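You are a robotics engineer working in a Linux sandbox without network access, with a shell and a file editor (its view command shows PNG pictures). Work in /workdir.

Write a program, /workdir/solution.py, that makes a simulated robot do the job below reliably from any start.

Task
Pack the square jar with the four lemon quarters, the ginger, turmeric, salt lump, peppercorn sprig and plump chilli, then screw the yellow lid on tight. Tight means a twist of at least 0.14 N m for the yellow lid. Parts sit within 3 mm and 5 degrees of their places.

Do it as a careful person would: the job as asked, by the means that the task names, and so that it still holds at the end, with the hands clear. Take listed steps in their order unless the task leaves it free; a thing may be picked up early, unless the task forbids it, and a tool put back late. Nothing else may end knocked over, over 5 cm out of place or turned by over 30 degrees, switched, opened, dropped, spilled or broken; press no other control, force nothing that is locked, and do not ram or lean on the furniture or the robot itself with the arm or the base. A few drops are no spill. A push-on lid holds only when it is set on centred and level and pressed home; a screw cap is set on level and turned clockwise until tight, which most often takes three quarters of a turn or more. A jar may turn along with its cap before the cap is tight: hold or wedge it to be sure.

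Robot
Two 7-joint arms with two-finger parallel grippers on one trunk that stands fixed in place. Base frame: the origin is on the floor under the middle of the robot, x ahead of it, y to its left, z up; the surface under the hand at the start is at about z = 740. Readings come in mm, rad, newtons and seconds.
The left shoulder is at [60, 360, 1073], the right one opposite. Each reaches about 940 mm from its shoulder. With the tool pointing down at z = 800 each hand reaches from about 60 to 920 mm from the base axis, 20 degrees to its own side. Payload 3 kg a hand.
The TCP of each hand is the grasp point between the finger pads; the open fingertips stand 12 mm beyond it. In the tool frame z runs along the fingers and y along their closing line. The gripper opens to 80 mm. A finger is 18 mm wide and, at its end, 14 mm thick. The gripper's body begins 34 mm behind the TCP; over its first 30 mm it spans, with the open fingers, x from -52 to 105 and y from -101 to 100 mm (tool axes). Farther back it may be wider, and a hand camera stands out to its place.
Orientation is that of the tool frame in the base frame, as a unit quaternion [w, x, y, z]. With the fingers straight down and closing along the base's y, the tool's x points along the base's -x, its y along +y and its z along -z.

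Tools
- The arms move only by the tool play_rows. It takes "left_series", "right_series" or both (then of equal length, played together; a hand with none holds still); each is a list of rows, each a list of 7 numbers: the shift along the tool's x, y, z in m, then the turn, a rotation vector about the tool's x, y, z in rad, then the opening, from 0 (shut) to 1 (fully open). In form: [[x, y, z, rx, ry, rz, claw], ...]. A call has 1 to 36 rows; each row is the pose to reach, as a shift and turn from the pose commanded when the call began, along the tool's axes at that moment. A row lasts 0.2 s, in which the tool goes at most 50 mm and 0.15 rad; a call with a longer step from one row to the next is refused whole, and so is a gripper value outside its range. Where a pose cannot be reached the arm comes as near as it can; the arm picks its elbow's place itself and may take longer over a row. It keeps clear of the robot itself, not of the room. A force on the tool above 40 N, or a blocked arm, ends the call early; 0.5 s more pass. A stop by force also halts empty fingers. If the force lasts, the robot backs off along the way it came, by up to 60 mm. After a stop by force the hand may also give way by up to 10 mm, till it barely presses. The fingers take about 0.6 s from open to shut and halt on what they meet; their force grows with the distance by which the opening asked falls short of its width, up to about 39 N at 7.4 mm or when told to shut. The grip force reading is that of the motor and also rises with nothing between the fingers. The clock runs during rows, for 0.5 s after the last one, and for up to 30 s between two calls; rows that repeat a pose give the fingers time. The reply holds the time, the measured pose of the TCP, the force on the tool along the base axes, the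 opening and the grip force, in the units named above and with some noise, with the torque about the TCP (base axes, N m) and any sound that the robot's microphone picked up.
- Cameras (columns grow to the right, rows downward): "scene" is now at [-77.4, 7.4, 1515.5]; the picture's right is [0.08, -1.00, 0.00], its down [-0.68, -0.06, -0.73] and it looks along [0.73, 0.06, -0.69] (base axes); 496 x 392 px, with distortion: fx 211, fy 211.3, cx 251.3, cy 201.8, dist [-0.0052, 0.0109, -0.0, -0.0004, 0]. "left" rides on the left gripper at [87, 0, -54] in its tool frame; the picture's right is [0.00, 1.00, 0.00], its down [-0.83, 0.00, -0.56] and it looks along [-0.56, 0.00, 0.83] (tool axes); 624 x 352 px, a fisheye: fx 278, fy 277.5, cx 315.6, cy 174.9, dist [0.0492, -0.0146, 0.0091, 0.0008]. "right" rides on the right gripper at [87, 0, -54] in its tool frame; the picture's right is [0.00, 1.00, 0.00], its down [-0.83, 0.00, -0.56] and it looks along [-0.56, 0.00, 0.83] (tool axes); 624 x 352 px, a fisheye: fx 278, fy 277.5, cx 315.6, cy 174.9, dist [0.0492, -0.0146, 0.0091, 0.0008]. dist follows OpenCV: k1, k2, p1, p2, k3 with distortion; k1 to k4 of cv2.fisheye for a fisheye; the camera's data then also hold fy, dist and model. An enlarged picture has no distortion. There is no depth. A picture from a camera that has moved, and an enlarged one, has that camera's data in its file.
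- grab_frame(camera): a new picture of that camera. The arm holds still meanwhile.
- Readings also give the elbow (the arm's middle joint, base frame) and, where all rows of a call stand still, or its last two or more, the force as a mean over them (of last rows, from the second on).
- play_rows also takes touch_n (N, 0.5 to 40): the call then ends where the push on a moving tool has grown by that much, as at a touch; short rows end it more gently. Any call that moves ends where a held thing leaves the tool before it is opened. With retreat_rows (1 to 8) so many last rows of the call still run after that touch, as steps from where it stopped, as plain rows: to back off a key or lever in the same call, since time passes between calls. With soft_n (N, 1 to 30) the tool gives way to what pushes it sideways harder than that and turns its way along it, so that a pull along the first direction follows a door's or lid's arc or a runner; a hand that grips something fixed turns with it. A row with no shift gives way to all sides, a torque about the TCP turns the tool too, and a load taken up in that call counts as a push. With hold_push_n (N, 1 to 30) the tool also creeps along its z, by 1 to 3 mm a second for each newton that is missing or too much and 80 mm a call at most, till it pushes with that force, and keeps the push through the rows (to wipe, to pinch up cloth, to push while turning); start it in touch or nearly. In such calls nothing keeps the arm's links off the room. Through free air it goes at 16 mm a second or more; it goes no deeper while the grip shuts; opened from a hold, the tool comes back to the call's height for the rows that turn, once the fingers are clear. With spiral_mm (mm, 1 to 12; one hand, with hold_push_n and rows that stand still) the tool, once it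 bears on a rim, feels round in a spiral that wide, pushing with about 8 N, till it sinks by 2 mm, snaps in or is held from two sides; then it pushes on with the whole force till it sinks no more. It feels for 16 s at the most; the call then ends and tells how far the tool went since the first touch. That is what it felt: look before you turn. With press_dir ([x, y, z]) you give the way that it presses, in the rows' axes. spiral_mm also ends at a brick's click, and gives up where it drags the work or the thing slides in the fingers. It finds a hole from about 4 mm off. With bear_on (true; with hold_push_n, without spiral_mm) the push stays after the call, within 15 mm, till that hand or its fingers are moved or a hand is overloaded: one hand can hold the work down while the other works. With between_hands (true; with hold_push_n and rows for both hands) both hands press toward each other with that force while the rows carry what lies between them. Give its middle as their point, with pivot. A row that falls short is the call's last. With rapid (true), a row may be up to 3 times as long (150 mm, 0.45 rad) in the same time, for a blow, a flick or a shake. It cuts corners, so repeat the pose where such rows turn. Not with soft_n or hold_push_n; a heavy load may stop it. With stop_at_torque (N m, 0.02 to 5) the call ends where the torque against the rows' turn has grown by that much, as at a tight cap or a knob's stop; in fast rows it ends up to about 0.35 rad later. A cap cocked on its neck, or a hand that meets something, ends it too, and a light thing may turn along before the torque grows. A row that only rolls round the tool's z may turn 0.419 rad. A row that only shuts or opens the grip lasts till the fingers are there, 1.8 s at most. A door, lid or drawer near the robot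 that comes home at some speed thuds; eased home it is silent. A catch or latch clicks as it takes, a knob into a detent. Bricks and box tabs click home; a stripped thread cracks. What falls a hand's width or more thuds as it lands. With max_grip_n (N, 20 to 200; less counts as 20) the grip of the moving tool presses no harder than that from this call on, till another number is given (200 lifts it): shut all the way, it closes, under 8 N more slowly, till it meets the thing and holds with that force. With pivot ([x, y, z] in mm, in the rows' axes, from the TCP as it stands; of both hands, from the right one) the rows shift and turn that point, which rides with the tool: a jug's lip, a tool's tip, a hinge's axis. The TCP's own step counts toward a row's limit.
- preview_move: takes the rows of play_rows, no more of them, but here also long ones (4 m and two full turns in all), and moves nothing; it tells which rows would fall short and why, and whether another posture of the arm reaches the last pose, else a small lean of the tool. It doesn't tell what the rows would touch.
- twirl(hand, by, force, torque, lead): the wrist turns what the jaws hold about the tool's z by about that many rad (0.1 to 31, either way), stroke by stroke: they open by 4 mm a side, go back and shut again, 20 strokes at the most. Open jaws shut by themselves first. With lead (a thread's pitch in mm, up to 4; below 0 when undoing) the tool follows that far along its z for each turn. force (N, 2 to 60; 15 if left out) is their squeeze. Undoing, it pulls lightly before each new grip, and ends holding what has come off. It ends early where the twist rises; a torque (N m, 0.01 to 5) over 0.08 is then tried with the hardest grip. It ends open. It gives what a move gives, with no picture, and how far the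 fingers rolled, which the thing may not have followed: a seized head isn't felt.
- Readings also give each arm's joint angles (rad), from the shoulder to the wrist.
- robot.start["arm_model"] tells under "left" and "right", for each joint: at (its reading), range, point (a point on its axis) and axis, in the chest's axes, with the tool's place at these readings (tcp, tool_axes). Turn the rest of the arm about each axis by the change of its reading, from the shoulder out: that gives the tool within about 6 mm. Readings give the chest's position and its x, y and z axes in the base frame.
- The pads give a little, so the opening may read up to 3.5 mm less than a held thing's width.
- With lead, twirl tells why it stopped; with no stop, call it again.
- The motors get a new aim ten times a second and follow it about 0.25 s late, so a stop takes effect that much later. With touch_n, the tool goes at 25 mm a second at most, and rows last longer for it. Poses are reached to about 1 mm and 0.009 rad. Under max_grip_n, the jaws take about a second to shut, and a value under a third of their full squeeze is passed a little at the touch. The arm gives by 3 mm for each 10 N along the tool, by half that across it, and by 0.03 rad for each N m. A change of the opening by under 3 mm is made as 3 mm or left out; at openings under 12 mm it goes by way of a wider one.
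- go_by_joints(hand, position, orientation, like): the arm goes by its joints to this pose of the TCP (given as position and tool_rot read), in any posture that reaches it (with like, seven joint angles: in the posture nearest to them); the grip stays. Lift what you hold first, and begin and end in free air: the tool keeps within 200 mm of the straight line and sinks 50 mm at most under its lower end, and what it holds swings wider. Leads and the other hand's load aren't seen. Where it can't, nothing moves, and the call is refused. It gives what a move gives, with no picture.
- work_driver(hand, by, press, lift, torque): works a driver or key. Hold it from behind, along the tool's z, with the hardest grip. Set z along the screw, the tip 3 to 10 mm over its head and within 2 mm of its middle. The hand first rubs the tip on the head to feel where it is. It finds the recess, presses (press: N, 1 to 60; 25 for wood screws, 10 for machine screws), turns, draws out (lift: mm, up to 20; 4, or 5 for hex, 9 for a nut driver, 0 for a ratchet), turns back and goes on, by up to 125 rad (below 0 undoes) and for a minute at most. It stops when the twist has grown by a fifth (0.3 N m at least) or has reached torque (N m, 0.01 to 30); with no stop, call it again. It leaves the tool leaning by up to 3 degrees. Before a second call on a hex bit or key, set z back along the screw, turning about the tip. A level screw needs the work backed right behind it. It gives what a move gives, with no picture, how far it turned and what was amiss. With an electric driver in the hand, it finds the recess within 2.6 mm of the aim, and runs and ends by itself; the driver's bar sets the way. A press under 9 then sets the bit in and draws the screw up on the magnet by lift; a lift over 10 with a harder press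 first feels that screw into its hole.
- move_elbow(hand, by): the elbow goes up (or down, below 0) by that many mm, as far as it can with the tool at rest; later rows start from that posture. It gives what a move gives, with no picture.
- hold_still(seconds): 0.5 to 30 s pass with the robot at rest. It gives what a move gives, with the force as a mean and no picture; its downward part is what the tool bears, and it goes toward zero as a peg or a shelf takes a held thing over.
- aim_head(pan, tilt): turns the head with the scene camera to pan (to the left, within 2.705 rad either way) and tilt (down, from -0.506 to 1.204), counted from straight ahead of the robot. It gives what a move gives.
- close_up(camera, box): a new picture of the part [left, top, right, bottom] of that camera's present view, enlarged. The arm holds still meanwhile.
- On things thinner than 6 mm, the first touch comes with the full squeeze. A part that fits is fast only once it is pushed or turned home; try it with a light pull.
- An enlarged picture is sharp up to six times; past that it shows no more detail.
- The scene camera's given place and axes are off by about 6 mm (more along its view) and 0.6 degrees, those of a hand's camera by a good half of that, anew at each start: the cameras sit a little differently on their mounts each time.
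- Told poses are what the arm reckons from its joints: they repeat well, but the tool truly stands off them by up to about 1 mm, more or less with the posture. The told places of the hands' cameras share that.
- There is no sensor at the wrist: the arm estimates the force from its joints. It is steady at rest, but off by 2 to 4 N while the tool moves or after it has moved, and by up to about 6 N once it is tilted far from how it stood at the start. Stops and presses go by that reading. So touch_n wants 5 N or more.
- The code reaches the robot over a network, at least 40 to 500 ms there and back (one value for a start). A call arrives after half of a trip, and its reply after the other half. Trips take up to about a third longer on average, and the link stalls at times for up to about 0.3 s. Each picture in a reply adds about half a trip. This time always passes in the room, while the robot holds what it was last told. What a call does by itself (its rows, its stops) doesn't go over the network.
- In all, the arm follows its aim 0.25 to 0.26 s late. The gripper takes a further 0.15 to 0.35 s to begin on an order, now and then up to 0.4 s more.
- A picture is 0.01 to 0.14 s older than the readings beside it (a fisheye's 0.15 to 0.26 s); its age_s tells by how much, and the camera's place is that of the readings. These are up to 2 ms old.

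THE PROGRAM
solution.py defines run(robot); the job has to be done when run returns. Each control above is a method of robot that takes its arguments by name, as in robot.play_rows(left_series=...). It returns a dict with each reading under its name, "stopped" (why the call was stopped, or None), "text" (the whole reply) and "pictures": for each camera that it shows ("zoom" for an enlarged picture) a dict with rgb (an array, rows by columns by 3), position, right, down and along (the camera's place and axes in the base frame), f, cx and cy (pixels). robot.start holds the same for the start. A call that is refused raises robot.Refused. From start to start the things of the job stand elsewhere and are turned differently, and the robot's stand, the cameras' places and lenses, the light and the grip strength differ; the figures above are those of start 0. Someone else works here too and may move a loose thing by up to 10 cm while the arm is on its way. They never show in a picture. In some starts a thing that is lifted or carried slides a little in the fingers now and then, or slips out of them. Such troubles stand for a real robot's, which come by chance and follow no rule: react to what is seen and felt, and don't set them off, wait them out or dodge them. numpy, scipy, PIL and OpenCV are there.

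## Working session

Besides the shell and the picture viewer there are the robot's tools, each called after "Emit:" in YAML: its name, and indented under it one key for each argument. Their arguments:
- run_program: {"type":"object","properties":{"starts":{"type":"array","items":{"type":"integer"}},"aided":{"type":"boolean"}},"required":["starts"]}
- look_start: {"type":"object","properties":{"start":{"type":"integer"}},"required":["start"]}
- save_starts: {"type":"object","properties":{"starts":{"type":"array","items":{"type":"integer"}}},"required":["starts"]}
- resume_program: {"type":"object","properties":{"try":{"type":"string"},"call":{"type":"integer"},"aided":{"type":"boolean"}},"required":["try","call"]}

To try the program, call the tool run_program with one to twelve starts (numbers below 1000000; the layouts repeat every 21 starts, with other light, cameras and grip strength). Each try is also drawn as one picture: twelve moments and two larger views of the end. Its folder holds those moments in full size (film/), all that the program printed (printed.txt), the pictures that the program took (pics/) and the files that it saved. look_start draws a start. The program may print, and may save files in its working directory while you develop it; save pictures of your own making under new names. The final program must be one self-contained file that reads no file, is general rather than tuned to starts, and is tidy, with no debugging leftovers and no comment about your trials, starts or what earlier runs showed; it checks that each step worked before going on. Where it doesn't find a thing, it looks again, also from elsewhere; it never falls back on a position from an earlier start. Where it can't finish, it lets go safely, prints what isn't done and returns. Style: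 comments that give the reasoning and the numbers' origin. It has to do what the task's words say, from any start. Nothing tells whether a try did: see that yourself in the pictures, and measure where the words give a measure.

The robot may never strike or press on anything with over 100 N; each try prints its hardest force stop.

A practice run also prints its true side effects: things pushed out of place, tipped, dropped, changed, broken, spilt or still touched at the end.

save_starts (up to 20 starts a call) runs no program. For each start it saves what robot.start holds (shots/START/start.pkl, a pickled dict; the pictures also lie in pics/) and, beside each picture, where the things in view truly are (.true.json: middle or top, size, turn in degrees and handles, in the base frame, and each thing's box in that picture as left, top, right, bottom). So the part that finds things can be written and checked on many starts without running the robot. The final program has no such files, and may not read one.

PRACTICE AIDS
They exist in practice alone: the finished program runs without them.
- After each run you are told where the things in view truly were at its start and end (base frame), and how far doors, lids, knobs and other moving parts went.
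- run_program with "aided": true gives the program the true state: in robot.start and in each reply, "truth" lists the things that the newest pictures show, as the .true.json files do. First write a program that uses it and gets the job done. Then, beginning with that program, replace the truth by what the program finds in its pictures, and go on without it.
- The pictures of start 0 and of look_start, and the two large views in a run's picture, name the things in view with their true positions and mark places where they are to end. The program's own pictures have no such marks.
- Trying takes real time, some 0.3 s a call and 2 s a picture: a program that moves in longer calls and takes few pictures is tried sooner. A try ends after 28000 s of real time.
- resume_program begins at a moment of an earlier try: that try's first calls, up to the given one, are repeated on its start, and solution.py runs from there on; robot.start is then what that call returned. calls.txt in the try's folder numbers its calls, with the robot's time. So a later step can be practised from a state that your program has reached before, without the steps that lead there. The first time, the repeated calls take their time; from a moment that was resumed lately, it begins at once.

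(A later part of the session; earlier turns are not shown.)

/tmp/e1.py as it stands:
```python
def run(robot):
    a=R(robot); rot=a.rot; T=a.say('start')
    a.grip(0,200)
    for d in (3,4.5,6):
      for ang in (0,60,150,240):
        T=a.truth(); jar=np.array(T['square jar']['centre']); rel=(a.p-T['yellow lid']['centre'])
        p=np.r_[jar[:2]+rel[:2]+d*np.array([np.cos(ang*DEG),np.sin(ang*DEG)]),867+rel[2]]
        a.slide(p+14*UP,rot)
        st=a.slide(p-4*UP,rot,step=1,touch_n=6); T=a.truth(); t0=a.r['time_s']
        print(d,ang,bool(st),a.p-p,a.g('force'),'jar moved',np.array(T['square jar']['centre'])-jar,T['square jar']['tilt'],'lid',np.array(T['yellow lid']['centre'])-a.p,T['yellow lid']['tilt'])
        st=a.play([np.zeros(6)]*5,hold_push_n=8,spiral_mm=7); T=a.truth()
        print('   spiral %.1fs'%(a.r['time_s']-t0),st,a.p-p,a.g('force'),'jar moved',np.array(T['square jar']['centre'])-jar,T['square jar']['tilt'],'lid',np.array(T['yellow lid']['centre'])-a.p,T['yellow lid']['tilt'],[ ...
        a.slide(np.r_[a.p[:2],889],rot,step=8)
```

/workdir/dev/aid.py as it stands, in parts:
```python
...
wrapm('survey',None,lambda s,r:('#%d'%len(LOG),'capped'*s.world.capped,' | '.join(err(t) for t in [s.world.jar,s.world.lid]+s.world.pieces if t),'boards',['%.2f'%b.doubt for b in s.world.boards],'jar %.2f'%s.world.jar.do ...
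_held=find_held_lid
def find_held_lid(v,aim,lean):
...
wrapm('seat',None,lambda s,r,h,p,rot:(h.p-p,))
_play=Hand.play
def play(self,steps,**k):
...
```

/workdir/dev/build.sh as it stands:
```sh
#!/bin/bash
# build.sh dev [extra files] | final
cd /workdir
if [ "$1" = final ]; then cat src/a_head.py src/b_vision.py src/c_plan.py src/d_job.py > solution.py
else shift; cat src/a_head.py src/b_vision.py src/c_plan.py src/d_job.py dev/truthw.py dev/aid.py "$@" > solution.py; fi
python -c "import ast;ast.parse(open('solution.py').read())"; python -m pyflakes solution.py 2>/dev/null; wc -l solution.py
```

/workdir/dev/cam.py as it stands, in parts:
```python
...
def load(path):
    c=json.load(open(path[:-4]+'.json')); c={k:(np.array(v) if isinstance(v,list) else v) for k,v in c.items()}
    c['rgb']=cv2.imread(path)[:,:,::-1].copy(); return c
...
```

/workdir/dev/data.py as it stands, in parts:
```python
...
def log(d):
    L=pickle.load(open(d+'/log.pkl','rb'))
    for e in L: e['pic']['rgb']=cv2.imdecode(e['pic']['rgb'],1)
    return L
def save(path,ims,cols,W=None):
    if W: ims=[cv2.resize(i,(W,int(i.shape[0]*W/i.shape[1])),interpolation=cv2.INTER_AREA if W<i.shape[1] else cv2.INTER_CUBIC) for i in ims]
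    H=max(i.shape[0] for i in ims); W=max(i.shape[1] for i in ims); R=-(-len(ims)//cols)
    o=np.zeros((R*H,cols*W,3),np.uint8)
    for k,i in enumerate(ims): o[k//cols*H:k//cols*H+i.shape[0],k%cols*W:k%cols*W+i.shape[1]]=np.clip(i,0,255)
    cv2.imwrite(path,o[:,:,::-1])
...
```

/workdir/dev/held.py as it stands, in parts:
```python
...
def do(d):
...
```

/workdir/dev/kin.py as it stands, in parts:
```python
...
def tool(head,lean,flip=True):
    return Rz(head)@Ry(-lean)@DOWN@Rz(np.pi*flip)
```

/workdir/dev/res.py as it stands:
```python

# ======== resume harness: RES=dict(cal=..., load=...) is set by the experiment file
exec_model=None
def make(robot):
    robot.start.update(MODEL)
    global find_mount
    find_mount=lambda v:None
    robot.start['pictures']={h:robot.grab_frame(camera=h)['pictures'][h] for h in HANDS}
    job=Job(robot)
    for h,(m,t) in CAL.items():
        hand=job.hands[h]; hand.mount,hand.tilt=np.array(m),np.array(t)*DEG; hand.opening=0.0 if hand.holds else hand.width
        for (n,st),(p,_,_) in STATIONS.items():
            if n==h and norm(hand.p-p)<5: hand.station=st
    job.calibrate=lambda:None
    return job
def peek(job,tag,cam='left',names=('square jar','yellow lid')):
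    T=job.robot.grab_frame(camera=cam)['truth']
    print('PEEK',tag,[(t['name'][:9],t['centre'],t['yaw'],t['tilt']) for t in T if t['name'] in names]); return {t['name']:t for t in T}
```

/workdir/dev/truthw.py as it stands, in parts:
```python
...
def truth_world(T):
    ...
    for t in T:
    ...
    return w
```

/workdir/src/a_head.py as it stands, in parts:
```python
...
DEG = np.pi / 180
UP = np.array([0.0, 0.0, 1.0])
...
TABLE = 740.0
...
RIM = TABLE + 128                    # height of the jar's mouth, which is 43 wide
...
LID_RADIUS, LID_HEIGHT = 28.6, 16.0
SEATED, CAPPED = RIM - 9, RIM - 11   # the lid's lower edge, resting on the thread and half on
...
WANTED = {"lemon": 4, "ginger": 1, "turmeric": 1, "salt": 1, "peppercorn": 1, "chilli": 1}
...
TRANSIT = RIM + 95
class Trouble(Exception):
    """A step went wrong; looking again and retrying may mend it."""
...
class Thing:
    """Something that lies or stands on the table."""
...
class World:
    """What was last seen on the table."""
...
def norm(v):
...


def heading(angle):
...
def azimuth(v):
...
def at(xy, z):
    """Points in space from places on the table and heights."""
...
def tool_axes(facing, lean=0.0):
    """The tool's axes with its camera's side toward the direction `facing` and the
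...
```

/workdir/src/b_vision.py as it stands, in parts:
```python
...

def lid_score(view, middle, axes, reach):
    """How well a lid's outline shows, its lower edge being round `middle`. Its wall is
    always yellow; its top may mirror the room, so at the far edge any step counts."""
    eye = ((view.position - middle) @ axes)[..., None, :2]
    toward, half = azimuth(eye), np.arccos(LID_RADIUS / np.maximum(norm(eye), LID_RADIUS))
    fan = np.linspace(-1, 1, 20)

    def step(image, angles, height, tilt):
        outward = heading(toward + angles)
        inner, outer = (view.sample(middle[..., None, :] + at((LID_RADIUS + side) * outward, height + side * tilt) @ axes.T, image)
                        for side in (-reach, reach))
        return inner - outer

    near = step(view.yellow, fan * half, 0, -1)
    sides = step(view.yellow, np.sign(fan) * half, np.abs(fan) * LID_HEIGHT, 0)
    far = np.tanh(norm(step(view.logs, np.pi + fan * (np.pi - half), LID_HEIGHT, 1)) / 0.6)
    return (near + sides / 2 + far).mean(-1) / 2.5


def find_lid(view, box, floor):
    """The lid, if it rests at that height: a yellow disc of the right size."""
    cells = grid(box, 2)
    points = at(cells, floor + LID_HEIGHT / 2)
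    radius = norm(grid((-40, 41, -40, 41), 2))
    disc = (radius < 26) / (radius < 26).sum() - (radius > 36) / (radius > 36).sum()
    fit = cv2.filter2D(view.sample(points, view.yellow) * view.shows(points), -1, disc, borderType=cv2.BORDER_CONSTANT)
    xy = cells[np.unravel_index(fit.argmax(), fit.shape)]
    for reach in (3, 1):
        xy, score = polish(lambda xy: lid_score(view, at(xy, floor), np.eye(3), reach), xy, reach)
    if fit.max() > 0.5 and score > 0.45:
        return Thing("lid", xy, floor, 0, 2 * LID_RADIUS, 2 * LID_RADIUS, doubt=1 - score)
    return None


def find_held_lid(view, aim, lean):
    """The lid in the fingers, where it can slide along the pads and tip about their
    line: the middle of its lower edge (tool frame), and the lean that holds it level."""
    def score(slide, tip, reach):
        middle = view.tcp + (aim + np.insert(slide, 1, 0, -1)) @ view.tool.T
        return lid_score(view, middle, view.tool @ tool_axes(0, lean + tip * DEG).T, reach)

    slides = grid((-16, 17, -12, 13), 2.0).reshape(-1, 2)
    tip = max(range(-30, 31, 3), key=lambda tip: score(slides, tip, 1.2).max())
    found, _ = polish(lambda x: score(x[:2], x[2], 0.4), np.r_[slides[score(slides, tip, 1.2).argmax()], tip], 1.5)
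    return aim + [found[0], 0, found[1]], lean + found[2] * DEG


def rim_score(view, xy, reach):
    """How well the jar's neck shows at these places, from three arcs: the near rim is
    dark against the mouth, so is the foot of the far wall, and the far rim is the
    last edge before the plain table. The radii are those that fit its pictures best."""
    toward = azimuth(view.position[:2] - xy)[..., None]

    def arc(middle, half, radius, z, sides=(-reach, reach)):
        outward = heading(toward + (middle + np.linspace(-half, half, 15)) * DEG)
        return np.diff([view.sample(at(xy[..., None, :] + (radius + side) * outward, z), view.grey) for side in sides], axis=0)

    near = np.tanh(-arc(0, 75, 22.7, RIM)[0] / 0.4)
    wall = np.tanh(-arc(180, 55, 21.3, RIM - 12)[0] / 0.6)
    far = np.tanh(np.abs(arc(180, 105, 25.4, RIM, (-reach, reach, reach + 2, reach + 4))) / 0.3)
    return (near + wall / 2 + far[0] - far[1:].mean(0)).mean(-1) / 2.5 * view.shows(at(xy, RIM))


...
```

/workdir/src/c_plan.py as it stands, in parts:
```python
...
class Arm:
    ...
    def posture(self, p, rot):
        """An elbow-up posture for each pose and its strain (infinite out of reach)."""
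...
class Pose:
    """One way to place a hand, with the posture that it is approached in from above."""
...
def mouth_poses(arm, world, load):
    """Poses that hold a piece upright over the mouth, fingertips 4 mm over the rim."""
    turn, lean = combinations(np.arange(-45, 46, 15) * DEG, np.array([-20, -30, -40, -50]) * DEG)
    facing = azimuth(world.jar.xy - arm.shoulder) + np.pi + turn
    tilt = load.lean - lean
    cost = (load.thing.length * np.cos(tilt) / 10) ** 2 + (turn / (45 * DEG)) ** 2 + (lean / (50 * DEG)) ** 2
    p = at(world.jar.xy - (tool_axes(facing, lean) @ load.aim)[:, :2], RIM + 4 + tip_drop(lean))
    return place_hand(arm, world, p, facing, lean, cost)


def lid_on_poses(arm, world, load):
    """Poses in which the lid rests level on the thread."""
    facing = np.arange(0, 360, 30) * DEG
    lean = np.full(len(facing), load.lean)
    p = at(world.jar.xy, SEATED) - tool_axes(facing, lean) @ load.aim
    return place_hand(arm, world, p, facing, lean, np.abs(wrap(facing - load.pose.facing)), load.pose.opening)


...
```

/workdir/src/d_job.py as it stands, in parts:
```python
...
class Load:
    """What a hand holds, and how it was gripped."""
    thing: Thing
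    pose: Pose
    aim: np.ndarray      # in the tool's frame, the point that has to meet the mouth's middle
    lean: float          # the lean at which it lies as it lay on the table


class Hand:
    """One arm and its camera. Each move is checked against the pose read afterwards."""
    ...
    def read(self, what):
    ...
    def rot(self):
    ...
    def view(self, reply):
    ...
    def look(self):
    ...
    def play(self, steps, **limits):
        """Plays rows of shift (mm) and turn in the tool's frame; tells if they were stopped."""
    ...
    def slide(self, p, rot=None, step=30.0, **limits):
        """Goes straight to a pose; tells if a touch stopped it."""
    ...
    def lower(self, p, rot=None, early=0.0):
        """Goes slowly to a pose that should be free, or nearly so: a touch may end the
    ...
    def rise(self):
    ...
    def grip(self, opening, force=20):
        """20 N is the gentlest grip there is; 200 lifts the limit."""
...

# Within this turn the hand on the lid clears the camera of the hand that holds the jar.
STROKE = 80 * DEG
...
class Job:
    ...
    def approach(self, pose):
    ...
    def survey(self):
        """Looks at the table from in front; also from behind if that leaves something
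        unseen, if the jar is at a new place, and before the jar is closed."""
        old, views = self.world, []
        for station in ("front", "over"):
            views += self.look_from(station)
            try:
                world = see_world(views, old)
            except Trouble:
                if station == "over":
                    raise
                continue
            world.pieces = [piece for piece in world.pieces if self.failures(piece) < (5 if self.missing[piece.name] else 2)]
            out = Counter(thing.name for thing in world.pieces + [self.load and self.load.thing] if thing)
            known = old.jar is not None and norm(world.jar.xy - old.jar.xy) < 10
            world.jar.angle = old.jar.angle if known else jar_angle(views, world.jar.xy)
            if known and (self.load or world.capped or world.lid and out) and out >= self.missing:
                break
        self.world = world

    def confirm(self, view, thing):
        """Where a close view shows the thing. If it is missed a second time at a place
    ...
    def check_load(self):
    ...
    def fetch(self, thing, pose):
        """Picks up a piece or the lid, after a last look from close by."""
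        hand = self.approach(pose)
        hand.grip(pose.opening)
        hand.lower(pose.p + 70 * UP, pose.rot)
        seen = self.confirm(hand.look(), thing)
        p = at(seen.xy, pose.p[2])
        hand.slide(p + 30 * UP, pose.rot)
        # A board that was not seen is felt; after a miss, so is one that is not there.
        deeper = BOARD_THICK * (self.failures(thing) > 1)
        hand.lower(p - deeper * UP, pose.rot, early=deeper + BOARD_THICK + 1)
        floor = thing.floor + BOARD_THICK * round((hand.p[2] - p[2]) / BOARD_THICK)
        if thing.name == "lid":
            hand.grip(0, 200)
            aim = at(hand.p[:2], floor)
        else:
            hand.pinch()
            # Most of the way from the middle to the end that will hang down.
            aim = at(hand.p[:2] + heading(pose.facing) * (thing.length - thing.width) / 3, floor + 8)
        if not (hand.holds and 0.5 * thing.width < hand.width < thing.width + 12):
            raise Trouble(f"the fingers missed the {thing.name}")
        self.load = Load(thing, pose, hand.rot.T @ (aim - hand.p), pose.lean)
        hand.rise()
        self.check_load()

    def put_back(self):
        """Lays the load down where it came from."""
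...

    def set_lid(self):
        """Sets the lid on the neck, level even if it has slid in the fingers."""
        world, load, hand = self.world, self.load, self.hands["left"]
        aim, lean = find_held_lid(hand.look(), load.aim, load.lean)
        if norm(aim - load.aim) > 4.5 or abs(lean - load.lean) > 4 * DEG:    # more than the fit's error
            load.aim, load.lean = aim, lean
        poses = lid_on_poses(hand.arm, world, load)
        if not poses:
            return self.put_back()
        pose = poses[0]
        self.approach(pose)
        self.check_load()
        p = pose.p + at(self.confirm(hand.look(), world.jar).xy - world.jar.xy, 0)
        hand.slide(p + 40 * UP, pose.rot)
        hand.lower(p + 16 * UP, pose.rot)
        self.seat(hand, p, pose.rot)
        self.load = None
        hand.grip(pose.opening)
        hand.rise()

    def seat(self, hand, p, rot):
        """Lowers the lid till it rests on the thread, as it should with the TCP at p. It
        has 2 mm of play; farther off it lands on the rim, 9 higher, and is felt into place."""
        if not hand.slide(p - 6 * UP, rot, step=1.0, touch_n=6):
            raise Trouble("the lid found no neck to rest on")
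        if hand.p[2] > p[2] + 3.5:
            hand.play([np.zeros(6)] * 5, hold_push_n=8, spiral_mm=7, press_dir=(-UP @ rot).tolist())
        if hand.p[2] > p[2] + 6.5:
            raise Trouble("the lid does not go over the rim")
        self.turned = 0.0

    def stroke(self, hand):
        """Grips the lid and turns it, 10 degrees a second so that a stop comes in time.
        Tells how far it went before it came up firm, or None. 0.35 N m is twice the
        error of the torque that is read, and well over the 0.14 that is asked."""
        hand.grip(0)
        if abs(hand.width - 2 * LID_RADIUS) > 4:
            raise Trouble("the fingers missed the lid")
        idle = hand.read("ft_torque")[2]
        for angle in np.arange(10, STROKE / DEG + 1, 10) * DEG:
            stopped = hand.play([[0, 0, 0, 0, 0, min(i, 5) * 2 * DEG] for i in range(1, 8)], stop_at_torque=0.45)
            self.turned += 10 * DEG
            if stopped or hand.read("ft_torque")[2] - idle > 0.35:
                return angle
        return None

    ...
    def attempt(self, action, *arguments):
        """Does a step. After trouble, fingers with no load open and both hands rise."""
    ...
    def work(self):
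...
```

```bash
cd /workdir && python - <<'EOF'
p='src/b_vision.py'; s=open(p).read()
a=s.index('def find_held_lid'); b=s.index('def rim_score')
s=s[:a]+'''def held_lid_height(view, middle):
    """Height of the lower edge of the lid in the fingers, which may have slid down from
    where it was gripped, round `middle`."""
    heights = middle[2] + np.arange(-14, 4, 0.25)
    return heights[lid_score(view, at(middle[:2], heights), 1.2).argmax()]


'''+s[b:]
s=s.replace('''def lid_score(view, middle, axes, reach):
    """How well a lid's outline shows''','''def lid_score(view, middle, reach):
    """How well a level lid's outline shows''')
s=s.replace('''    """How well a level lid's outline shows, its lower edge being round `middle`. Its wall is
    always yellow; its top may mirror the room, so at the far edge any step counts."""
    eye = ((view.position - middle) @ axes)[..., None, :2]
''','''    """How well a level lid's outline shows, its lower edge being round `middle`. Its wall
    is always yellow; its top may mirror the room, so at the far edge any step counts."""
    eye = (view.position - middle)[..., None, :2]
''')
s=s.replace("height + side * tilt) @ axes.T, image)","height + side * tilt), image)")
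s=s.replace("lid_score(view, at(xy, floor), np.eye(3), reach)","lid_score(view, at(xy, floor), reach)")
open(p,'w').write(s)

p='src/c_plan.py'; s=open(p).read()
s=s.replace("tilt = load.lean - lean","tilt = load.pose.lean - lean").replace("np.full(len(facing), load.lean)","np.full(len(facing), load.pose.lean)")
open(p,'w').write(s)

p='src/d_job.py'; s=open(p).read()
s=s.replace("    lean: float          # the lean at which it lies as it lay on the table\n","")
s=s.replace("Load(thing, pose, hand.rot.T @ (aim - hand.p), pose.lean)","Load(thing, pose, hand.rot.T @ (aim - hand.p))")
a=s.index('    def set_lid'); b=s.index('    def stroke')
s=s[:a]+'''    def set_lid(self):
        """Lowers the lid, level, till it rests on the thread. It has 2 mm of play; farther
        off it lands on the rim, 9 higher, and is felt into place."""
        jar, hand = self.world.jar, self.hands["left"]

        def gap():
            return held_lid_height(hand.look(), hand.p + hand.rot @ self.load.aim) - SEATED

        poses = lid_on_poses(hand.arm, self.world, self.load)
        if not poses:
            return self.put_back()
        pose = poses[0]
        self.approach(pose)
        self.check_load()
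        p = pose.p + at(self.confirm(hand.look(), jar).xy - jar.xy, 0)
        hand.slide(p + 45 * UP, pose.rot)
        hand.lower(p + 25 * UP, pose.rot)
        touched = hand.slide(p - 6 * UP, pose.rot, step=1.0, touch_n=6)
        self.check_load()
        if not touched:
            raise Trouble("the lid found no neck to rest on")
        if gap() > 4:
            hand.play([np.zeros(6)] * 5, hold_push_n=8, spiral_mm=7, press_dir=(-UP @ pose.rot).tolist())
            jar.angle = None     # that may have turned the jar
            if gap() > 6:
                raise Trouble("the lid does not go over the rim")
        self.load, self.turned = None, 0.0
        hand.grip(pose.opening)
        hand.rise()

'''+s[b:]
s=s.replace("known = old.jar is not None and norm(","known = old.jar is not None and old.jar.angle is not None and norm(")
open(p,'w').write(s)

p='dev/aid.py'; s=open(p).read()
a=s.index('_held=find_held_lid'); b=s.index('_play=Hand.play')
s=s[:a]+'''_held=held_lid_height
def held_lid_height(v,m):
    r=_held(v,m); t=TRUTH['yellow lid'][0]; print('held lid felt %.1f seen %.1f true %.0f tilt %s'%(m[2]-SEATED,r-SEATED,t['centre'][2]-8-SEATED,t['tilt'])); return r
'''+s[b:]
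open(p,'w').write(s)
EOF
dev/build.sh dev; grep -n -B2 -A2 'go_by_joints\|grab_frame' runs/043_start73/calls.txt | sed -n '/^2[01][0-9]/p' | cut -c1-150; head -1 runs/043_start73/out.txt; cat dev/e1.py | head -40; head -c 300 dev/model.py
```

```text
1343 solution.py
200:200 488.6 s go_by_joints
201:201 488.9 s grab_frame
202:202 491.7 s go_by_joints
203:203 494.8 s go_by_joints
204:204 495.0 s grab_frame
205:205 507.0 s go_by_joints
206:206 509.6 s go_by_joints
207-207 510.9 s play_rows
208-208 517.2 s play_rows
209:209 517.4 s grab_frame
210-210 518.8 s play_rows
211-211 520.8 s play_rows
212-212 522.6 s play_rows
213-213 524.7 s play_rows
214:214 525.0 s grab_frame
215:215 527.4 s go_by_joints
216:216 527.6 s grab_frame
217-217 529.2 s play_rows
218-218 530.9 s play_rows
       calibrate (array([ 85.4,   0.8, -52.3]), array([-0.4,  0.1, -0.3])) (array([ 83. ,   1.3, -51.8]), array([-0.3, -0.3, -0.2]))
def run(robot):
    b = Bot(robot); d=robot.start; L,Rr='left','right'; b.claw={L:0,Rr:0}
    def play(rows,**kw): return b.note(robot.play_rows(left_series=rows,**kw))
    def yaw(r):
        R=quat_R(r['left_tool_rot']); return np.degrees(np.arctan2(R[1,0],R[0,0]))
    b.grip(L,.9,n=1)
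    for i in range(2): b.go(L,[753,125,871],down(np.radians(-50)))
    b.grip(L,0,n=1,max_grip_n=200)
    play([[0,0,0,0,0,.1*i,0] for i in range(1,9)])
    b.grip(L,.9,n=1)
    for i in range(2): b.go(L,[753,125,870.5],down(np.radians(-50)))
    b.grip(L,0,n=1,max_grip_n=200)
    cmd=130
    for k in range(29):
        a=3
        cmd-=a
        r=play([[0,0,0,0,0,np.radians(a)*i/3,0] for i in (1,2,3,3,3)])
        t=[(t['centre'][2],t['yaw']) for t in r['truth'] if t['name'] in('yellow lid','square jar')]
        if k%4==0: t=[(t['centre'][2],t['yaw']) for t in robot.grab_frame(camera=Rr)['truth'] if t['name'] in('yellow lid','square jar')]
        print(cmd,'%.1f'%yaw(r),r['left_position'][2],r['left_force'][2],'TL',r['left_ft_torque'][2],'TR',r['right_ft_torque'][2],t,[l for l in r['text'].split('\n') if 'heard' in l])
    b.grip(L,1,n=1)
MODEL={'arm_model': {'left': {'at': [0.07697, -0.35221, 0.11205, 2.49931, 0.0459, 0.99344, 0.15725], 'range': [[-2.86234, 2.86234], [-1.72788, 1.72788], [-2.86234, 2.86234], [0.10472, 3.03687], [-2.86234, 2.86234], [-0.57596, 3.12414], [-3.64774, 2.07694]], 'point': [[60.0, 360.0, 0.0], [60.0, 360.0
```

```bash
cd /workdir && cat > dev/x1.py <<'EOF'

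CAL={'left':((85.4,0.8,-52.3),(-0.4,0.1,-0.3)),'right':((83.,1.3,-51.8),(-0.3,-0.3,-0.2))}
def main(job):
    hand=job.hands['left']; job.packed=Counter(WANTED)
    job.world=World(jar=Thing('jar',np.array([769.,114.]),angle=-79*DEG))
    lid=Thing('lid',np.array([646.,114.]),TABLE,0,57.2,57.2)
    facing=azimuth(hand.rot[:2,0])
    job.load=Load(lid,Pose('left',at(lid.xy,756),facing,0.0,None,0,None,70),np.array([0,0,16.]))
    rot=tool_axes(facing); T=peek(job,'start')
    for off in [(0,0),(2.5,0),(0,3.5),(-4.5,0),(0,-6),(8,0)]:
        T=peek(job,'before'); p=at(np.array(T['square jar']['centre'][:2])+off+(hand.p-T['yellow lid']['centre'])[:2],SEATED+16)
        hand.slide(p+45*UP,rot); hand.lower(p+25*UP,rot); t=hand.slide(p-6*UP,rot,step=1.0,touch_n=6)
        print(off,t,hand.p-p,hand.read('force')); held_lid_height(hand.look(),hand.p+hand.rot@job.load.aim); peek(job,'down')
        hand.slide(p+45*UP,rot,step=10)
    hand.rise()
    real=job.confirm
    job.confirm=lambda v,t:Thing('jar',real(v,t).xy+[4,4])
    job.attempt(job.set_lid); peek(job,'set')
    job.confirm=real
    job.work()
EOF
dev/build.sh dev dev/model.py dev/res.py dev/x1.py
```

```text
1382 solution.py
```

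Emit:
resume_program:
  try: "043_start73"
  call: 216
  aided: true

```text
start 73: the program ran to its end; ended at 2130 s after 566 calls; force stops 0; side effects: none; picture: runs/044_start73/film.png
truly, at the start (base frame, mm): square jar middle [769.0, 114.0, 804.0], turned -79.0 degrees; lemon quarter middle [768.0, 328.0, 759.0], turned -62.0 degrees; lemon quarter middle [750.0, 250.0, 759.0], turned -37.0 degrees; lemon quarter middle [863.0, 312.0, 759.0], turned -45.0 degrees; lemon quarter middle [847.0, 238.0, 759.0], turned -70.0 degrees; ginger knob middle [654.0, 1.0, 759.0], turned -47.0 degrees; turmeric finger middle [664.0, -83.0, 758.0], turned -32.0 degrees; rock salt lump middle [721.0, -38.0, 759.0], turned -122.0 degrees; peppercorn sprig middle [778.0, 11.0, 757.0], turned -37.0 degrees; plump chilli middle [784.0, -86.0, 757.0], turned -40.0 degrees; yellow lid middle [646.0, 114.0, 748.0], turned -84.0 degrees; spice board middle [722.0, -37.0, 745.0], turned -87.0 degrees
truly, at the end (base frame, mm): square jar middle [764.0, 115.0, 804.0], turned -76.0 degrees; yellow lid middle [948.0, 42.0, 748.0], turned -51.0 degrees
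```

```bash
cd /workdir && grep -v '   turned' runs/044_start73/out.txt | cut -c1-200 | head -70
```

```text
PEEK start [('square ja', [769.0, 114.0, 804.0], -79.0, 0), ('yellow li', [769.0, 114.0, 952.0], -88.0, 0)]
PEEK before [('square ja', [769.0, 114.0, 804.0], -79.0, 0), ('yellow li', [769.0, 114.0, 952.0], -88.0, 0)]
   [538] play_rows ['play', 'slide', 'main'] stopped in row 27 (left hand): touch; the commanded pose now lies on t []
(0, 0) True [0.  0.4 3.6] [ 0.3 -0.6  1. ]
held lid felt 3.6 seen -1.1 true 0 tilt 0
PEEK down [('square ja', [769.0, 114.0, 804.0], -79.0, 0), ('yellow li', [769.0, 114.0, 867.0], -88.0, 0)]
PEEK before [('square ja', [769.0, 114.0, 804.0], -79.0, 0), ('yellow li', [769.0, 114.0, 908.0], -88.0, 0)]
   [548] play_rows ['play', 'slide', 'main'] stopped in row 19 (left hand): touch; the commanded pose now lies on t []
(2.5, 0) True [ 0.9  0.5 12.1] [ 0.2 -0.5  1.1]
held lid felt 12.1 seen 8.6 true 9 tilt 1
PEEK down [('square ja', [769.0, 114.0, 804.0], -79.0, 0), ('yellow li', [773.0, 114.0, 876.0], -88.0, 1)]
PEEK before [('square ja', [769.0, 114.0, 804.0], -79.0, 0), ('yellow li', [772.0, 114.0, 909.0], -88.0, 1)]
   [558] play_rows ['play', 'slide', 'main'] stopped in row 19 (left hand): touch; the commanded pose now lies on t []
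(0, 3.5) True [-0.1 -0.7 11.8] [ 0.6 -0.7  0.2]
held lid felt 11.8 seen 7.3 true 9 tilt 1
PEEK down [('square ja', [769.0, 114.0, 804.0], -79.0, 0), ('yellow li', [769.0, 116.0, 876.0], -88.0, 1)]
PEEK before [('square ja', [769.0, 114.0, 804.0], -79.0, 0), ('yellow li', [769.0, 118.0, 909.0], -88.0, 1)]
   [568] play_rows ['play', 'slide', 'main'] stopped in row 19 (left hand): touch; the commanded pose now lies on t []
(-4.5, 0) True [ 0.3  0.1 12.1] [ 0.6 -0.5 -0.2]
held lid felt 12.1 seen 7.6 true 9 tilt 1
PEEK down [('square ja', [769.0, 114.0, 804.0], -79.0, 0), ('yellow li', [765.0, 114.0, 876.0], -88.0, 1)]
PEEK before [('square ja', [769.0, 114.0, 804.0], -79.0, 0), ('yellow li', [765.0, 114.0, 908.0], -87.0, 1)]
   [577] play_rows ['play', 'slide', 'main'] stopped in row 19 (left hand): touch; the commanded pose now lies on t []
(0, -6) True [ 0.3 -0.4 12.3] [ 0.8 -0.5  0.7]
held lid felt 12.3 seen 8.1 true 9 tilt 0
PEEK down [('square ja', [769.0, 114.0, 804.0], -79.0, 0), ('yellow li', [769.0, 107.0, 876.0], -87.0, 0)]
PEEK before [('square ja', [769.0, 114.0, 804.0], -79.0, 0), ('yellow li', [769.0, 107.0, 909.0], -87.0, 1)]
   [587] play_rows ['play', 'slide', 'main'] stopped in row 18 (left hand): touch; the commanded pose now lies on t []
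(8, 0) True [-0.5  0.2 12.2] [ 0.6 -0.5  0.8]
held lid felt 12.2 seen 7.7 true 9 tilt 0
PEEK down [('square ja', [769.0, 114.0, 804.0], -79.0, 0), ('yellow li', [777.0, 115.0, 876.0], -88.0, 0)]
       confirm jar 1.4/-11 doubt 0.45 
   [599] play_rows ['play', 'slide', 'set_lid'] stopped in row 18 (left hand): touch; the commanded pose now lies on t []
held lid felt 12.2 seen 7.5 true 9 tilt 1
held lid felt 6.0 seen 3.0 true 3 tilt 27
PEEK set [('square ja', [766.0, 113.0, 804.0], -78.0, 0), ('yellow li', [775.0, 118.0, 869.0], -85.0, 27)]
   [627] moved yellow lid [775.0, 114.0, 870.0] -> [775.0, 118.0, 869.0] yaw -85.0 -85.0 tilt 27
       survey #13 capped jar 8.3/15 !!![773.8 115.9] boards ['0.12', '0.12'] jar 0.00
[650] #13 screw
       confirm lid 2.8 doubt 0.51 
   [676] moved yellow lid [775.0, 118.0, 869.0] -> [773.0, 121.0, 869.0] yaw -85.0 -83.0 tilt 27
   [676] moved square jar [766.0, 113.0, 804.0] -> [764.0, 115.0, 804.0] yaw -78.0 -77.0 tilt 0
       confirm lid 3.0 doubt 0.43 
Trouble: the left arm fell short
   [723] moved yellow lid [773.0, 121.0, 869.0] -> [948.0, 42.0, 748.0] yaw -83.0 -51.0 tilt 180
       survey #19  jar 1.6/-2 | lid 2.5 boards ['0.10', '0.16'] jar 0.53
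Trouble: no grip reaches the lid
       survey #23  jar 1.0/-2 | lid 2.4 boards ['0.10', '0.22'] jar 0.44
Trouble: no grip reaches the lid
       survey #27  jar 1.0/-2 | lid 2.6 boards ['0.10', '0.09'] jar 0.55
Trouble: no grip reaches the lid
       survey #31  jar 1.0/-2 | lid 1.5 boards ['0.10', '0.16'] jar 0.50
Trouble: no grip reaches the lid
       survey #35  jar 0.9/-2 | lid 2.7 boards ['0.10', '0.16'] jar 0.37
Trouble: no grip reaches the lid
       survey #39  jar 1.1/-2 | lid 2.6 boards ['0.11', '0.14'] jar 0.58
Trouble: no grip reaches the lid
       survey #43  jar 1.5/-2 | lid 3.0 boards ['0.10', '0.16'] jar 0.50
Trouble: no grip reaches the lid
       survey #47  jar 0.8/-2 | lid 2.2 boards ['0.10', '0.09'] jar 0.46
Trouble: no grip reaches the lid
       survey #51  jar 1.0/-2 | lid 1.6 boards ['0.10', '0.17'] jar 0.48
Trouble: no grip reaches the lid
       survey #55  jar 0.9/-2 | lid 2.2 boards ['0.11', '0.14'] jar 0.39
Trouble: no grip reaches the lid
       survey #59  jar 1.8/-2 | lid 2.0 boards ['0.10', '0.12'] jar 0.59
Trouble: no grip reaches the lid
       survey #63  jar 0.8/-2 | lid 3.2 boards ['0.10', '0.22'] jar 0.49
Trouble: no grip reaches the lid
       survey #67  jar 1.1/-2 | lid 2.3 boards ['0.09', '0.13'] jar 0.41
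```

```bash
cd /workdir && export OMP_NUM_THREADS=1 OPENBLAS_NUM_THREADS=1 && cat > dev/held3.py <<'EOF'
import pickle,sys,glob
exec(open('/workdir/dev/held.py').read().split('def do(')[0])
ims=[]
for d in sys.argv[1:]:
    L=pickle.load(open(d+'/log.pkl','rb'))
    for i,e in enumerate(L):
        if e['load']=='lid' and e['truth'] and e['cam']=='left':
            t=[t for t in e['truth'] if t['name']=='yellow lid'][0]
            v=view(e); m=v.tcp-16*UP; hs=m[2]+np.arange(-14,4,.25); s=lid_score(v,at(m[:2],hs),1.2)
            print(i,'%.1f score %.2f'%(hs[s.argmax()]-SEATED,s.max()),t['centre'],t['tilt']); ims.append(v.picture['rgb'][60:330,180:450])
exec(open('/workdir/dev/data.py').read().split('exec(')[0])
save('/workdir/pics/held2.png',ims[:12],4,400)
EOF
python dev/held3.py runs/044_start73; sed -n '/grab_frame/{s/ .*//;p}' runs/043_start85/calls.txt | tail -14 | tr '\n' ' '; head -1 runs/043_start85/out.txt; tail -22 runs/043_start85/out.txt | grep -v turned | cut -c1-150;  grep -A12 'fetch lid' runs/043_start85/out.txt | cut -c1-150
```

```text
0 -1.1 score 0.80 [769.0, 114.0, 867.0] 0
1 8.6 score 0.79 [773.0, 114.0, 876.0] 1
2 7.3 score 0.79 [769.0, 116.0, 876.0] 1
3 7.6 score 0.77 [765.0, 114.0, 876.0] 1
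4 8.0 score 0.78 [769.0, 107.0, 876.0] 0
5 7.7 score 0.79 [777.0, 115.0, 876.0] 0
6 83.5 score 0.72 [770.0, 114.0, 952.0] 0
7 7.5 score 0.79 [775.0, 118.0, 876.0] 1
8 3.8 score 0.71 [775.0, 114.0, 870.0] 27
238 249 251 254 257 262 267 269 277 279 282 288 353 355        calibrate (array([ 90.3,   0.9, -58.5]), array([-0.4,  0.2, -0.2])) (array([ 91.3,   2.5, -53.4]), array([-0.1,  0.1, -0. ]))
   [788] play_rows ['play', 'stroke', 'screw'] stopped in row 4 (left hand): the torque grew by the amount asked; the []
   [794] play_rows ['play', 'stroke', 'screw'] stopped in row 3 (left hand): the torque grew by the amount asked; the []
   [812] moved yellow lid [810.0, 108.0, 867.0] -> [809.0, 107.0, 863.0] yaw -63.0 -65.0 tilt 0
       survey #63 capped jar 2.5/2 boards ['0.11', '0.04'] jar 0.00
The jar is packed and its lid is tight.
end 825.8 cpu 105 [('turmer', 780.0), ('pepper', 804.0), ('ginger', 772.0), ('rock s', 790.0), ('plump ', 779.0), ('lemon ', 752.0), ('lemon ', 760.0)
[590] #54 fetch lid [645.7  57.2] left facing 0 lean 0 cost 0.0
       confirm lid 0.8 doubt 0.12 
       fetch width 58.0 force 19.4
held lid [ 1.4  0.  -1.3] -0.7
       confirm jar 1.0/-20 doubt 0.37 
   [629] play_rows ['play', 'slide', 'seat'] stopped in row 22 (left hand): touch; the commanded pose now lies on t []
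       seat [0.6 0.  0.5]
   [637] moved yellow lid [809.0, 106.0, 955.0] -> [810.0, 108.0, 867.0] yaw -63.0 -63.0 tilt 0
       survey #59 capped jar 2.1/1 boards ['0.09', '0.03'] jar 0.00
[640] #59 screw
       confirm lid 1.1 doubt 0.22 
       confirm lid 0.4 doubt 0.18 
   turned 10 torque 0.17 False [809.8 107.5 874.8] [-0.2  0.7  1.4] 57.8
```

View /workdir/pics/held2.png

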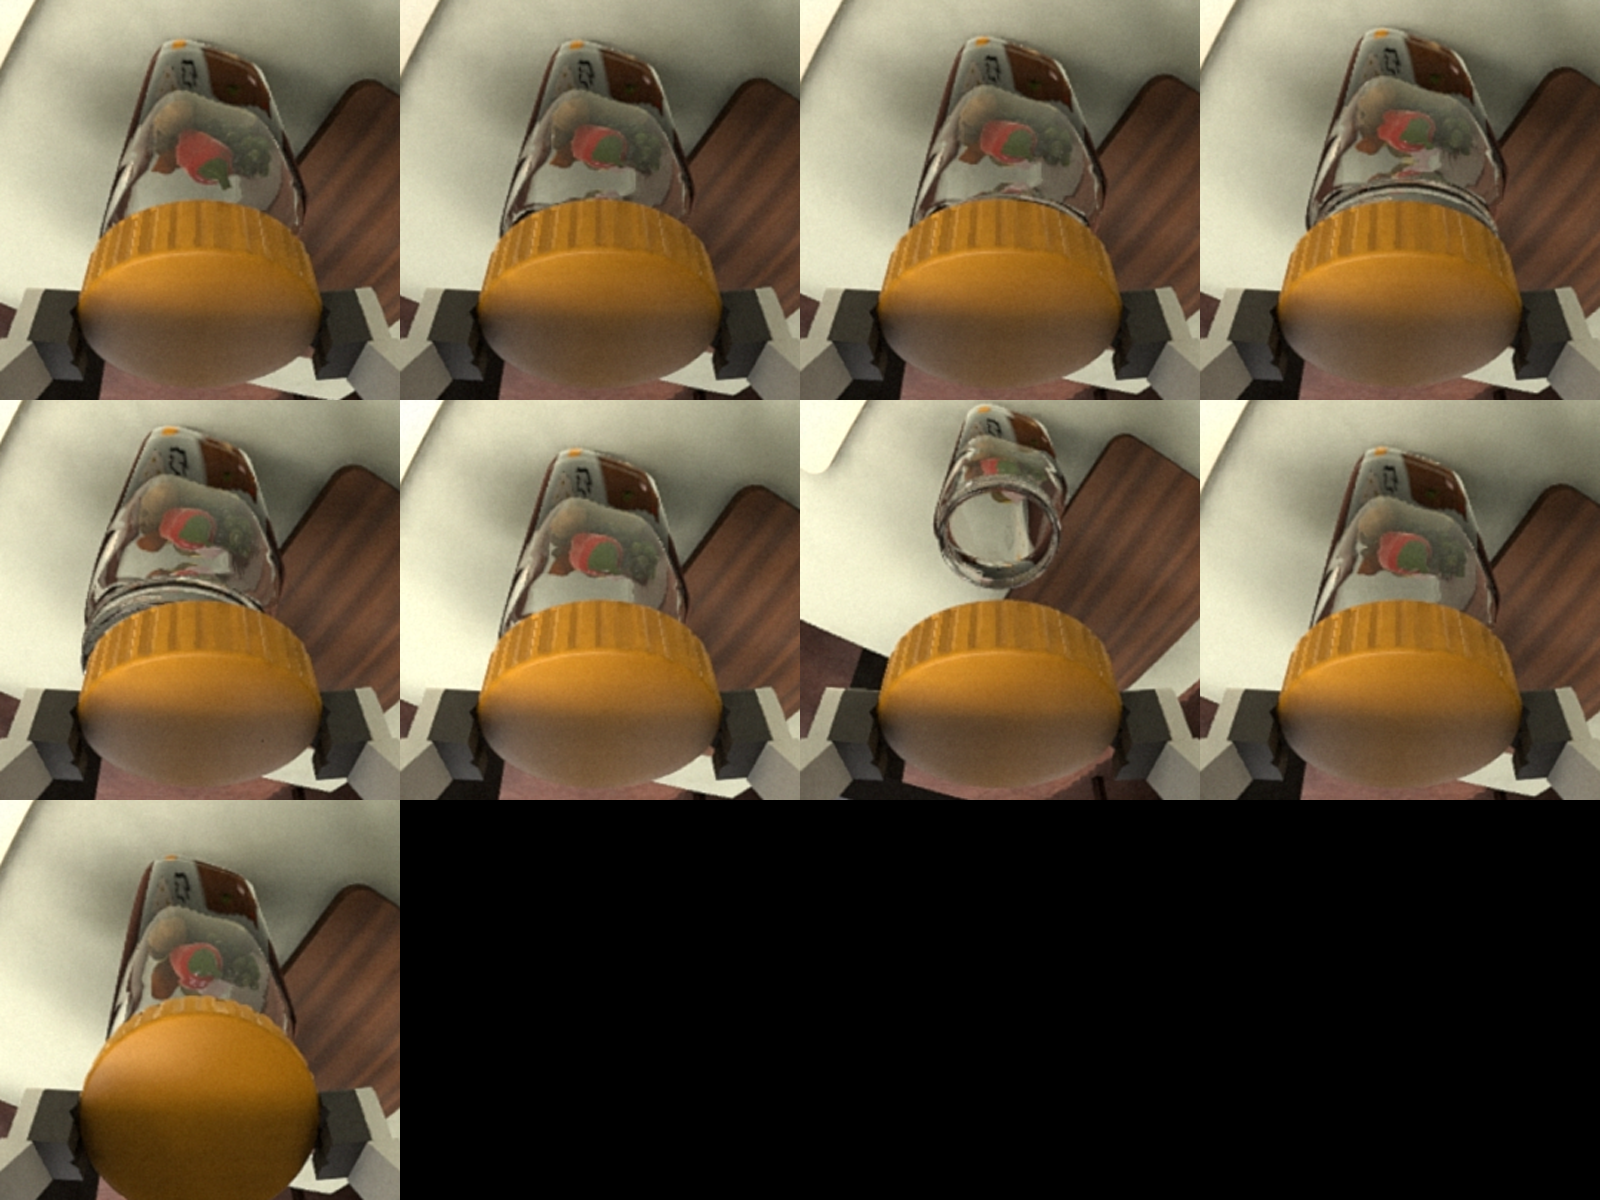

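```bash
cd /workdir && export OMP_NUM_THREADS=1 OPENBLAS_NUM_THREADS=1 && python - <<'EOF'
p='src/b_vision.py'; s=open(p).read()
a=s.index('def held_lid_height'); b=s.index('def rim_score')
s=s[:a]+'''def find_held_lid(view, edge):
    """The lid in the fingers, whose lower edge was round this point as it was gripped:
    how far it has slid down since, and how far it has tipped about the fingers' line."""
    slides, tips = np.arange(-4, 14, 0.5), np.arange(-36, 37, 6) * DEG
    middles = at(edge[:2], edge[2] - slides + LID_HEIGHT / 2)
    scores = np.array([lid_score(view, middles - axes[:, 2] * LID_HEIGHT / 2, axes, 1.2)
                       for axes in Rotation.from_rotvec(np.outer(tips, view.tool[:, 1])).as_matrix()])
    scores -= 0.3 * np.abs(tips)[:, None]      # the far edge, which tells the tip, is often faint
    tip, slide = np.unravel_index(scores.argmax(), scores.shape)
    return slides[slide], tips[tip]


'''+s[b:]
s=s.replace("def lid_score(view, middle, reach):","def lid_score(view, middle, axes, reach):")
s=s.replace('''    """How well a level lid's outline shows, its lower edge being round `middle`. Its wall
    is always yellow; its top may mirror the room, so at the far edge any step counts."""
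    eye = (view.position - middle)[..., None, :2]
''','''    """How well a lid's outline shows, its lower edge being round `middle`. Its wall is
    always yellow; its top may mirror the room, so at the far edge any step counts."""
    eye = ((view.position - middle) @ axes)[..., None, :2]
''')
s=s.replace("height + side * tilt), image)","height + side * tilt) @ axes.T, image)")
s=s.replace("lid_score(view, at(xy, floor), reach)","lid_score(view, at(xy, floor), np.eye(3), reach)")
open(p,'w').write(s)
EOF
cat > dev/held4.py <<'EOF'
import pickle,sys,glob
from multiprocessing import Pool
exec(open('/workdir/dev/held.py').read().split('def do(')[0])
def prof(view,edge):
    slides, tips = np.arange(-4, 14, 0.5), np.arange(-36, 37, 6) * DEG
    middles = at(edge[:2], edge[2] - slides + LID_HEIGHT / 2)
    return np.array([lid_score(view, middles - axes[:, 2] * LID_HEIGHT / 2, axes, 1.2) for axes in Rotation.from_rotvec(np.outer(tips, view.tool[:, 1])).as_matrix()]).max(1)
def do(d):
    L=pickle.load(open(d+'/log.pkl','rb')); out=[]
    for i,e in enumerate(L):
        if e['load']=='lid' and e['truth'] and e['cam']=='left':
            t=[t for t in e['truth'] if t['name']=='yellow lid']
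            if not t: continue
            v=view(e); m=v.tcp-16*UP; s,tip=find_held_lid(v,m); P=prof(v,m)
            out.append('%.1f %.0f (true %.1f %d) gain %.2f'%(s,tip/DEG,m[2]-t[0]['centre'][2]+8,t[0]['tilt'],np.delete(P,[5,6,7]).max()-P[5:8].max()))
    return d[-14:]+' '+' | '.join(out)
if __name__=='__main__':
    with Pool(2) as p: print('\n'.join(p.map(do,[d for a in sys.argv[1:] for d in sorted(glob.glob('/workdir/runs/%s_*'%a))],1)))
EOF
python dev/held4.py 044 043 038 033
```

```text
ns/044_start73 4.5 0 (true 3.6 0) gain 0.06 | 3.5 0 (true 3.1 1) gain 0.07 | 4.5 0 (true 2.8 1) gain 0.07 | 4.5 0 (true 3.1 1) gain 0.07 | 4.5 0 (true 3.3 0) gain 0.07 | 4.5 0 (true 3.2 0) gain 0.06 | 2.0 -6 (true 3.2 0) gain 0.08 | 4.5 0 (true 3.2 1) gain 0.07 | 1.5 -18 (true 3.0 27) gain 0.17
s/043_start102 0.5 0 (true 0.0 0) gain -0.24 | 1.5 0 (true -0.1 0) gain -0.17
s/043_start103 0.0 0 (true -0.7 0) gain -0.22 | 0.0 0 (true -1.3 0) gain -0.18
/043_start1090 -0.5 0 (true -0.9 0) gain -0.20 | -0.5 0 (true -0.6 0) gain -0.19
ns/043_start50 -0.5 0 (true -0.9 0) gain -0.26 | -1.0 0 (true -0.6 0) gain -0.26
ns/043_start52 -0.5 0 (true -0.2 0) gain -0.06 | 0.0 0 (true 0.5 0) gain 0.05
ns/043_start70 -1.0 0 (true -0.1 0) gain -0.09 | 0.0 0 (true -0.9 0) gain -0.08
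ns/043_start73 0.0 0 (true -1.2 0) gain -0.21 | 2.5 -12 (true 3.0 0) gain 0.08
ns/043_start82 -1.0 0 (true -1.8 0) gain -0.14 | -1.0 0 (true -1.5 0) gain -0.11
ns/043_start85 0.5 0 (true -0.4 0) gain -0.05 | 0.5 0 (true 0.4 0) gain -0.02
ns/043_start87 -0.5 0 (true 0.3 0) gain -0.14 | -2.0 0 (true -1.0 0) gain -0.13
ns/043_start91 -0.5 0 (true -0.8 0) gain -0.27 | -0.5 0 (true -0.1 0) gain -0.28
ns/043_start92 -0.5 0 (true -0.3 0) gain -0.26 | 0.5 0 (true -0.3 0) gain -0.27
/038_start1090 
ns/038_start31 0.0 0 (true -1.3 0) gain -0.27 | -0.5 0 (true -1.3 0) gain -0.25
ns/038_start50 -0.5 0 (true -0.6 0) gain -0.26 | -1.0 0 (true -0.1 0) gain -0.27
ns/038_start51 -1.5 0 (true -1.4 0) gain -0.08 | -0.5 0 (true -0.9 0) gain -0.03
ns/038_start52 -1.0 0 (true -0.1 0) gain -0.17 | -1.5 0 (true -0.4 0) gain -0.17
ns/038_start53 0.0 0 (true -0.4 0) gain -0.15 | 0.5 0 (true 1.1 1) gain -0.12
ns/038_start54 1.0 0 (true -0.4 0) gain -0.15 | 1.0 0 (true -0.7 0) gain -0.15
ns/038_start55 -0.5 0 (true -0.1 0) gain -0.15 | 0.0 0 (true 0.0 0) gain -0.11
ns/038_start56 0.0 0 (true -0.9 0) gain -0.09 | -0.5 0 (true -1.0 0) gain -0.05
ns/038_start57 0.5 0 (true -0.2 0) gain -0.23 | 0.5 0 (true 0.4 0) gain -0.24
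ns/038_start58 0.0 0 (true 0.4 0) gain -0.27 | 0.0 0 (true 0.1 0) gain -0.27
ns/038_start59 0.5 0 (true -0.5 0) gain -0.22 | 0.0 0 (true 0.1 0) gain -0.23
/033_start1000 -2.5 0 (true -2.1 0) gain -0.23 | -2.5 0 (true -2.1 0) gain -0.19
/033_start1007 -3.5 0 (true -3.3 0) gain -0.24 | -3.0 0 (true -2.7 0) gain -0.19
/033_start1008 -2.0 0 (true -2.7 0) gain -0.23 | -2.0 0 (true -2.0 0) gain -0.23
/033_start1010 -0.5 0 (true -2.0 0) gain -0.25 | -1.0 0 (true -1.8 0) gain -0.21
/033_start1013 -3.0 0 (true -3.4 0) gain -0.20 | -3.5 0 (true -3.1 0) gain -0.10
/033_start1016 -2.0 0 (true -1.0 0) gain -0.22 | -2.5 0 (true -0.1 0) gain -0.22
/033_start1020 0.5 0 (true 0.2 0) gain -0.27 | 0.0 0 (true 0.3 0) gain -0.26
/033_start1089 -1.0 0 (true -2.5 0) gain -0.10 | -1.0 0 (true -2.2 0) gain -0.08
/033_start1090 -0.5 0 (true -0.6 0) gain -0.23 | 0.0 0 (true -0.1 1) gain -0.27
ns/033_start15 -1.0 0 (true 0.0 0) gain -0.29 | -1.0 0 (true -1.0 0) gain -0.29
uns/033_start3 -3.5 0 (true -2.2 0) gain -0.20 | -3.0 0 (true -2.0 0) gain -0.21
ns/033_start31 0.0 0 (true -0.5 0) gain -0.27 | 1.0 0 (true 0.2 0) gain -0.26
```

```bash
cd /workdir && python - <<'EOF'
p='src/d_job.py'; s=open(p).read()
a=s.index('    def set_lid'); b=s.index('    def stroke')
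s=s[:a]+'''    def set_lid(self):
        """Lowers the lid till it rests level on the thread. If it lands on the rim, 9 mm
        higher, it is lifted and tried beside that: pressing on would tip it in the fingers."""
        jar, hand = self.world.jar, self.hands["left"]
        poses = lid_on_poses(hand.arm, self.world, self.load)
        if not poses:
            return self.put_back()
        pose = poses[0]
        self.approach(pose)
        self.check_load()
        aim = pose.p + at(self.confirm(hand.look(), jar).xy - jar.xy, 0)
        hand.slide(aim + 45 * UP, pose.rot)
        for p in aim + at(LID_TRIES, 0):
            hand.lower(p + 25 * UP, pose.rot)
            touched = hand.slide(p - 6 * UP, pose.rot, step=1.0, touch_n=6)
            self.check_load()
            if not touched:
                raise Trouble("the lid found no neck to rest on")
            edge = hand.p + hand.rot @ self.load.aim
            slid, tipped = find_held_lid(hand.look(), edge)
            if abs(tipped) > 15 * DEG:
                break
            if edge[2] - slid < (SEATED + RIM) / 2:
                self.load, self.turned = None, 0.0
                hand.grip(pose.opening)
                return hand.rise()
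        self.put_back()          # to be gripped level again
        raise Trouble("the lid does not go on")

'''+s[b:]
s=s.replace("known = old.jar is not None and old.jar.angle is not None and norm(","known = old.jar is not None and norm(")
s=s.replace('''# Within this turn the hand''','''# The lid has 2 mm of play on the neck; on this honeycomb no place is that far from a try.
LID_TRIES = sorted((3 * (i * heading(0) + j * heading(60 * DEG)) for i in range(-2, 3) for j in range(-2, 3)
                    if abs(i + j) <= 2), key=norm)

# Within this turn the hand''')
open(p,'w').write(s)
p='dev/aid.py'; s=open(p).read()
a=s.index('_held=held_lid_height'); b=s.index('_play=Hand.play')
s=s[:a]+'''_held=find_held_lid
def find_held_lid(v,m):
    r=_held(v,m); t=TRUTH['yellow lid'][0]; j=TRUTH['square jar'][0]
    print('held lid felt %.1f seen %.1f tip %.0f true %.0f tilt %s off %s'%(m[2]-SEATED,m[2]-r[0]-SEATED,r[1]/DEG,t['centre'][2]-8-SEATED,t['tilt'],np.subtract(t['centre'],j['centre'])[:2])); return r
'''+s[b:]
open(p,'w').write(s)
EOF
cat > dev/x1.py <<'EOF'

CAL={'left':((90.3,0.9,-58.5),(-0.4,0.2,-0.2)),'right':((91.3,2.5,-53.4),(-0.1,0.1,0))}
def main(job):
    hand=job.hands['left']; job.packed=Counter(WANTED)
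    job.world=World(jar=Thing('jar',np.array([809.,107.]),angle=-70*DEG))
    lid=Thing('lid',np.array([646.,57.]),TABLE,0,57.2,57.2)
    facing=azimuth(hand.rot[:2,0]); q=hand.arm.posture(at(lid.xy,TRANSIT)[None],tool_axes(facing)[None])[0][0]
    job.load=Load(lid,Pose('left',at(lid.xy,756),facing,0.0,q,0,None,70),np.array([0,0,16.]))
    rot=tool_axes(facing); T=peek(job,'start')
    real=job.confirm
    job.confirm=lambda v,t:Thing('jar',real(v,t).xy+[5,-3])
    job.attempt(job.set_lid); peek(job,'set')
    job.confirm=real
    job.work()
EOF
dev/build.sh dev dev/model.py dev/res.py dev/x1.py
```

```text
1385 solution.py
```

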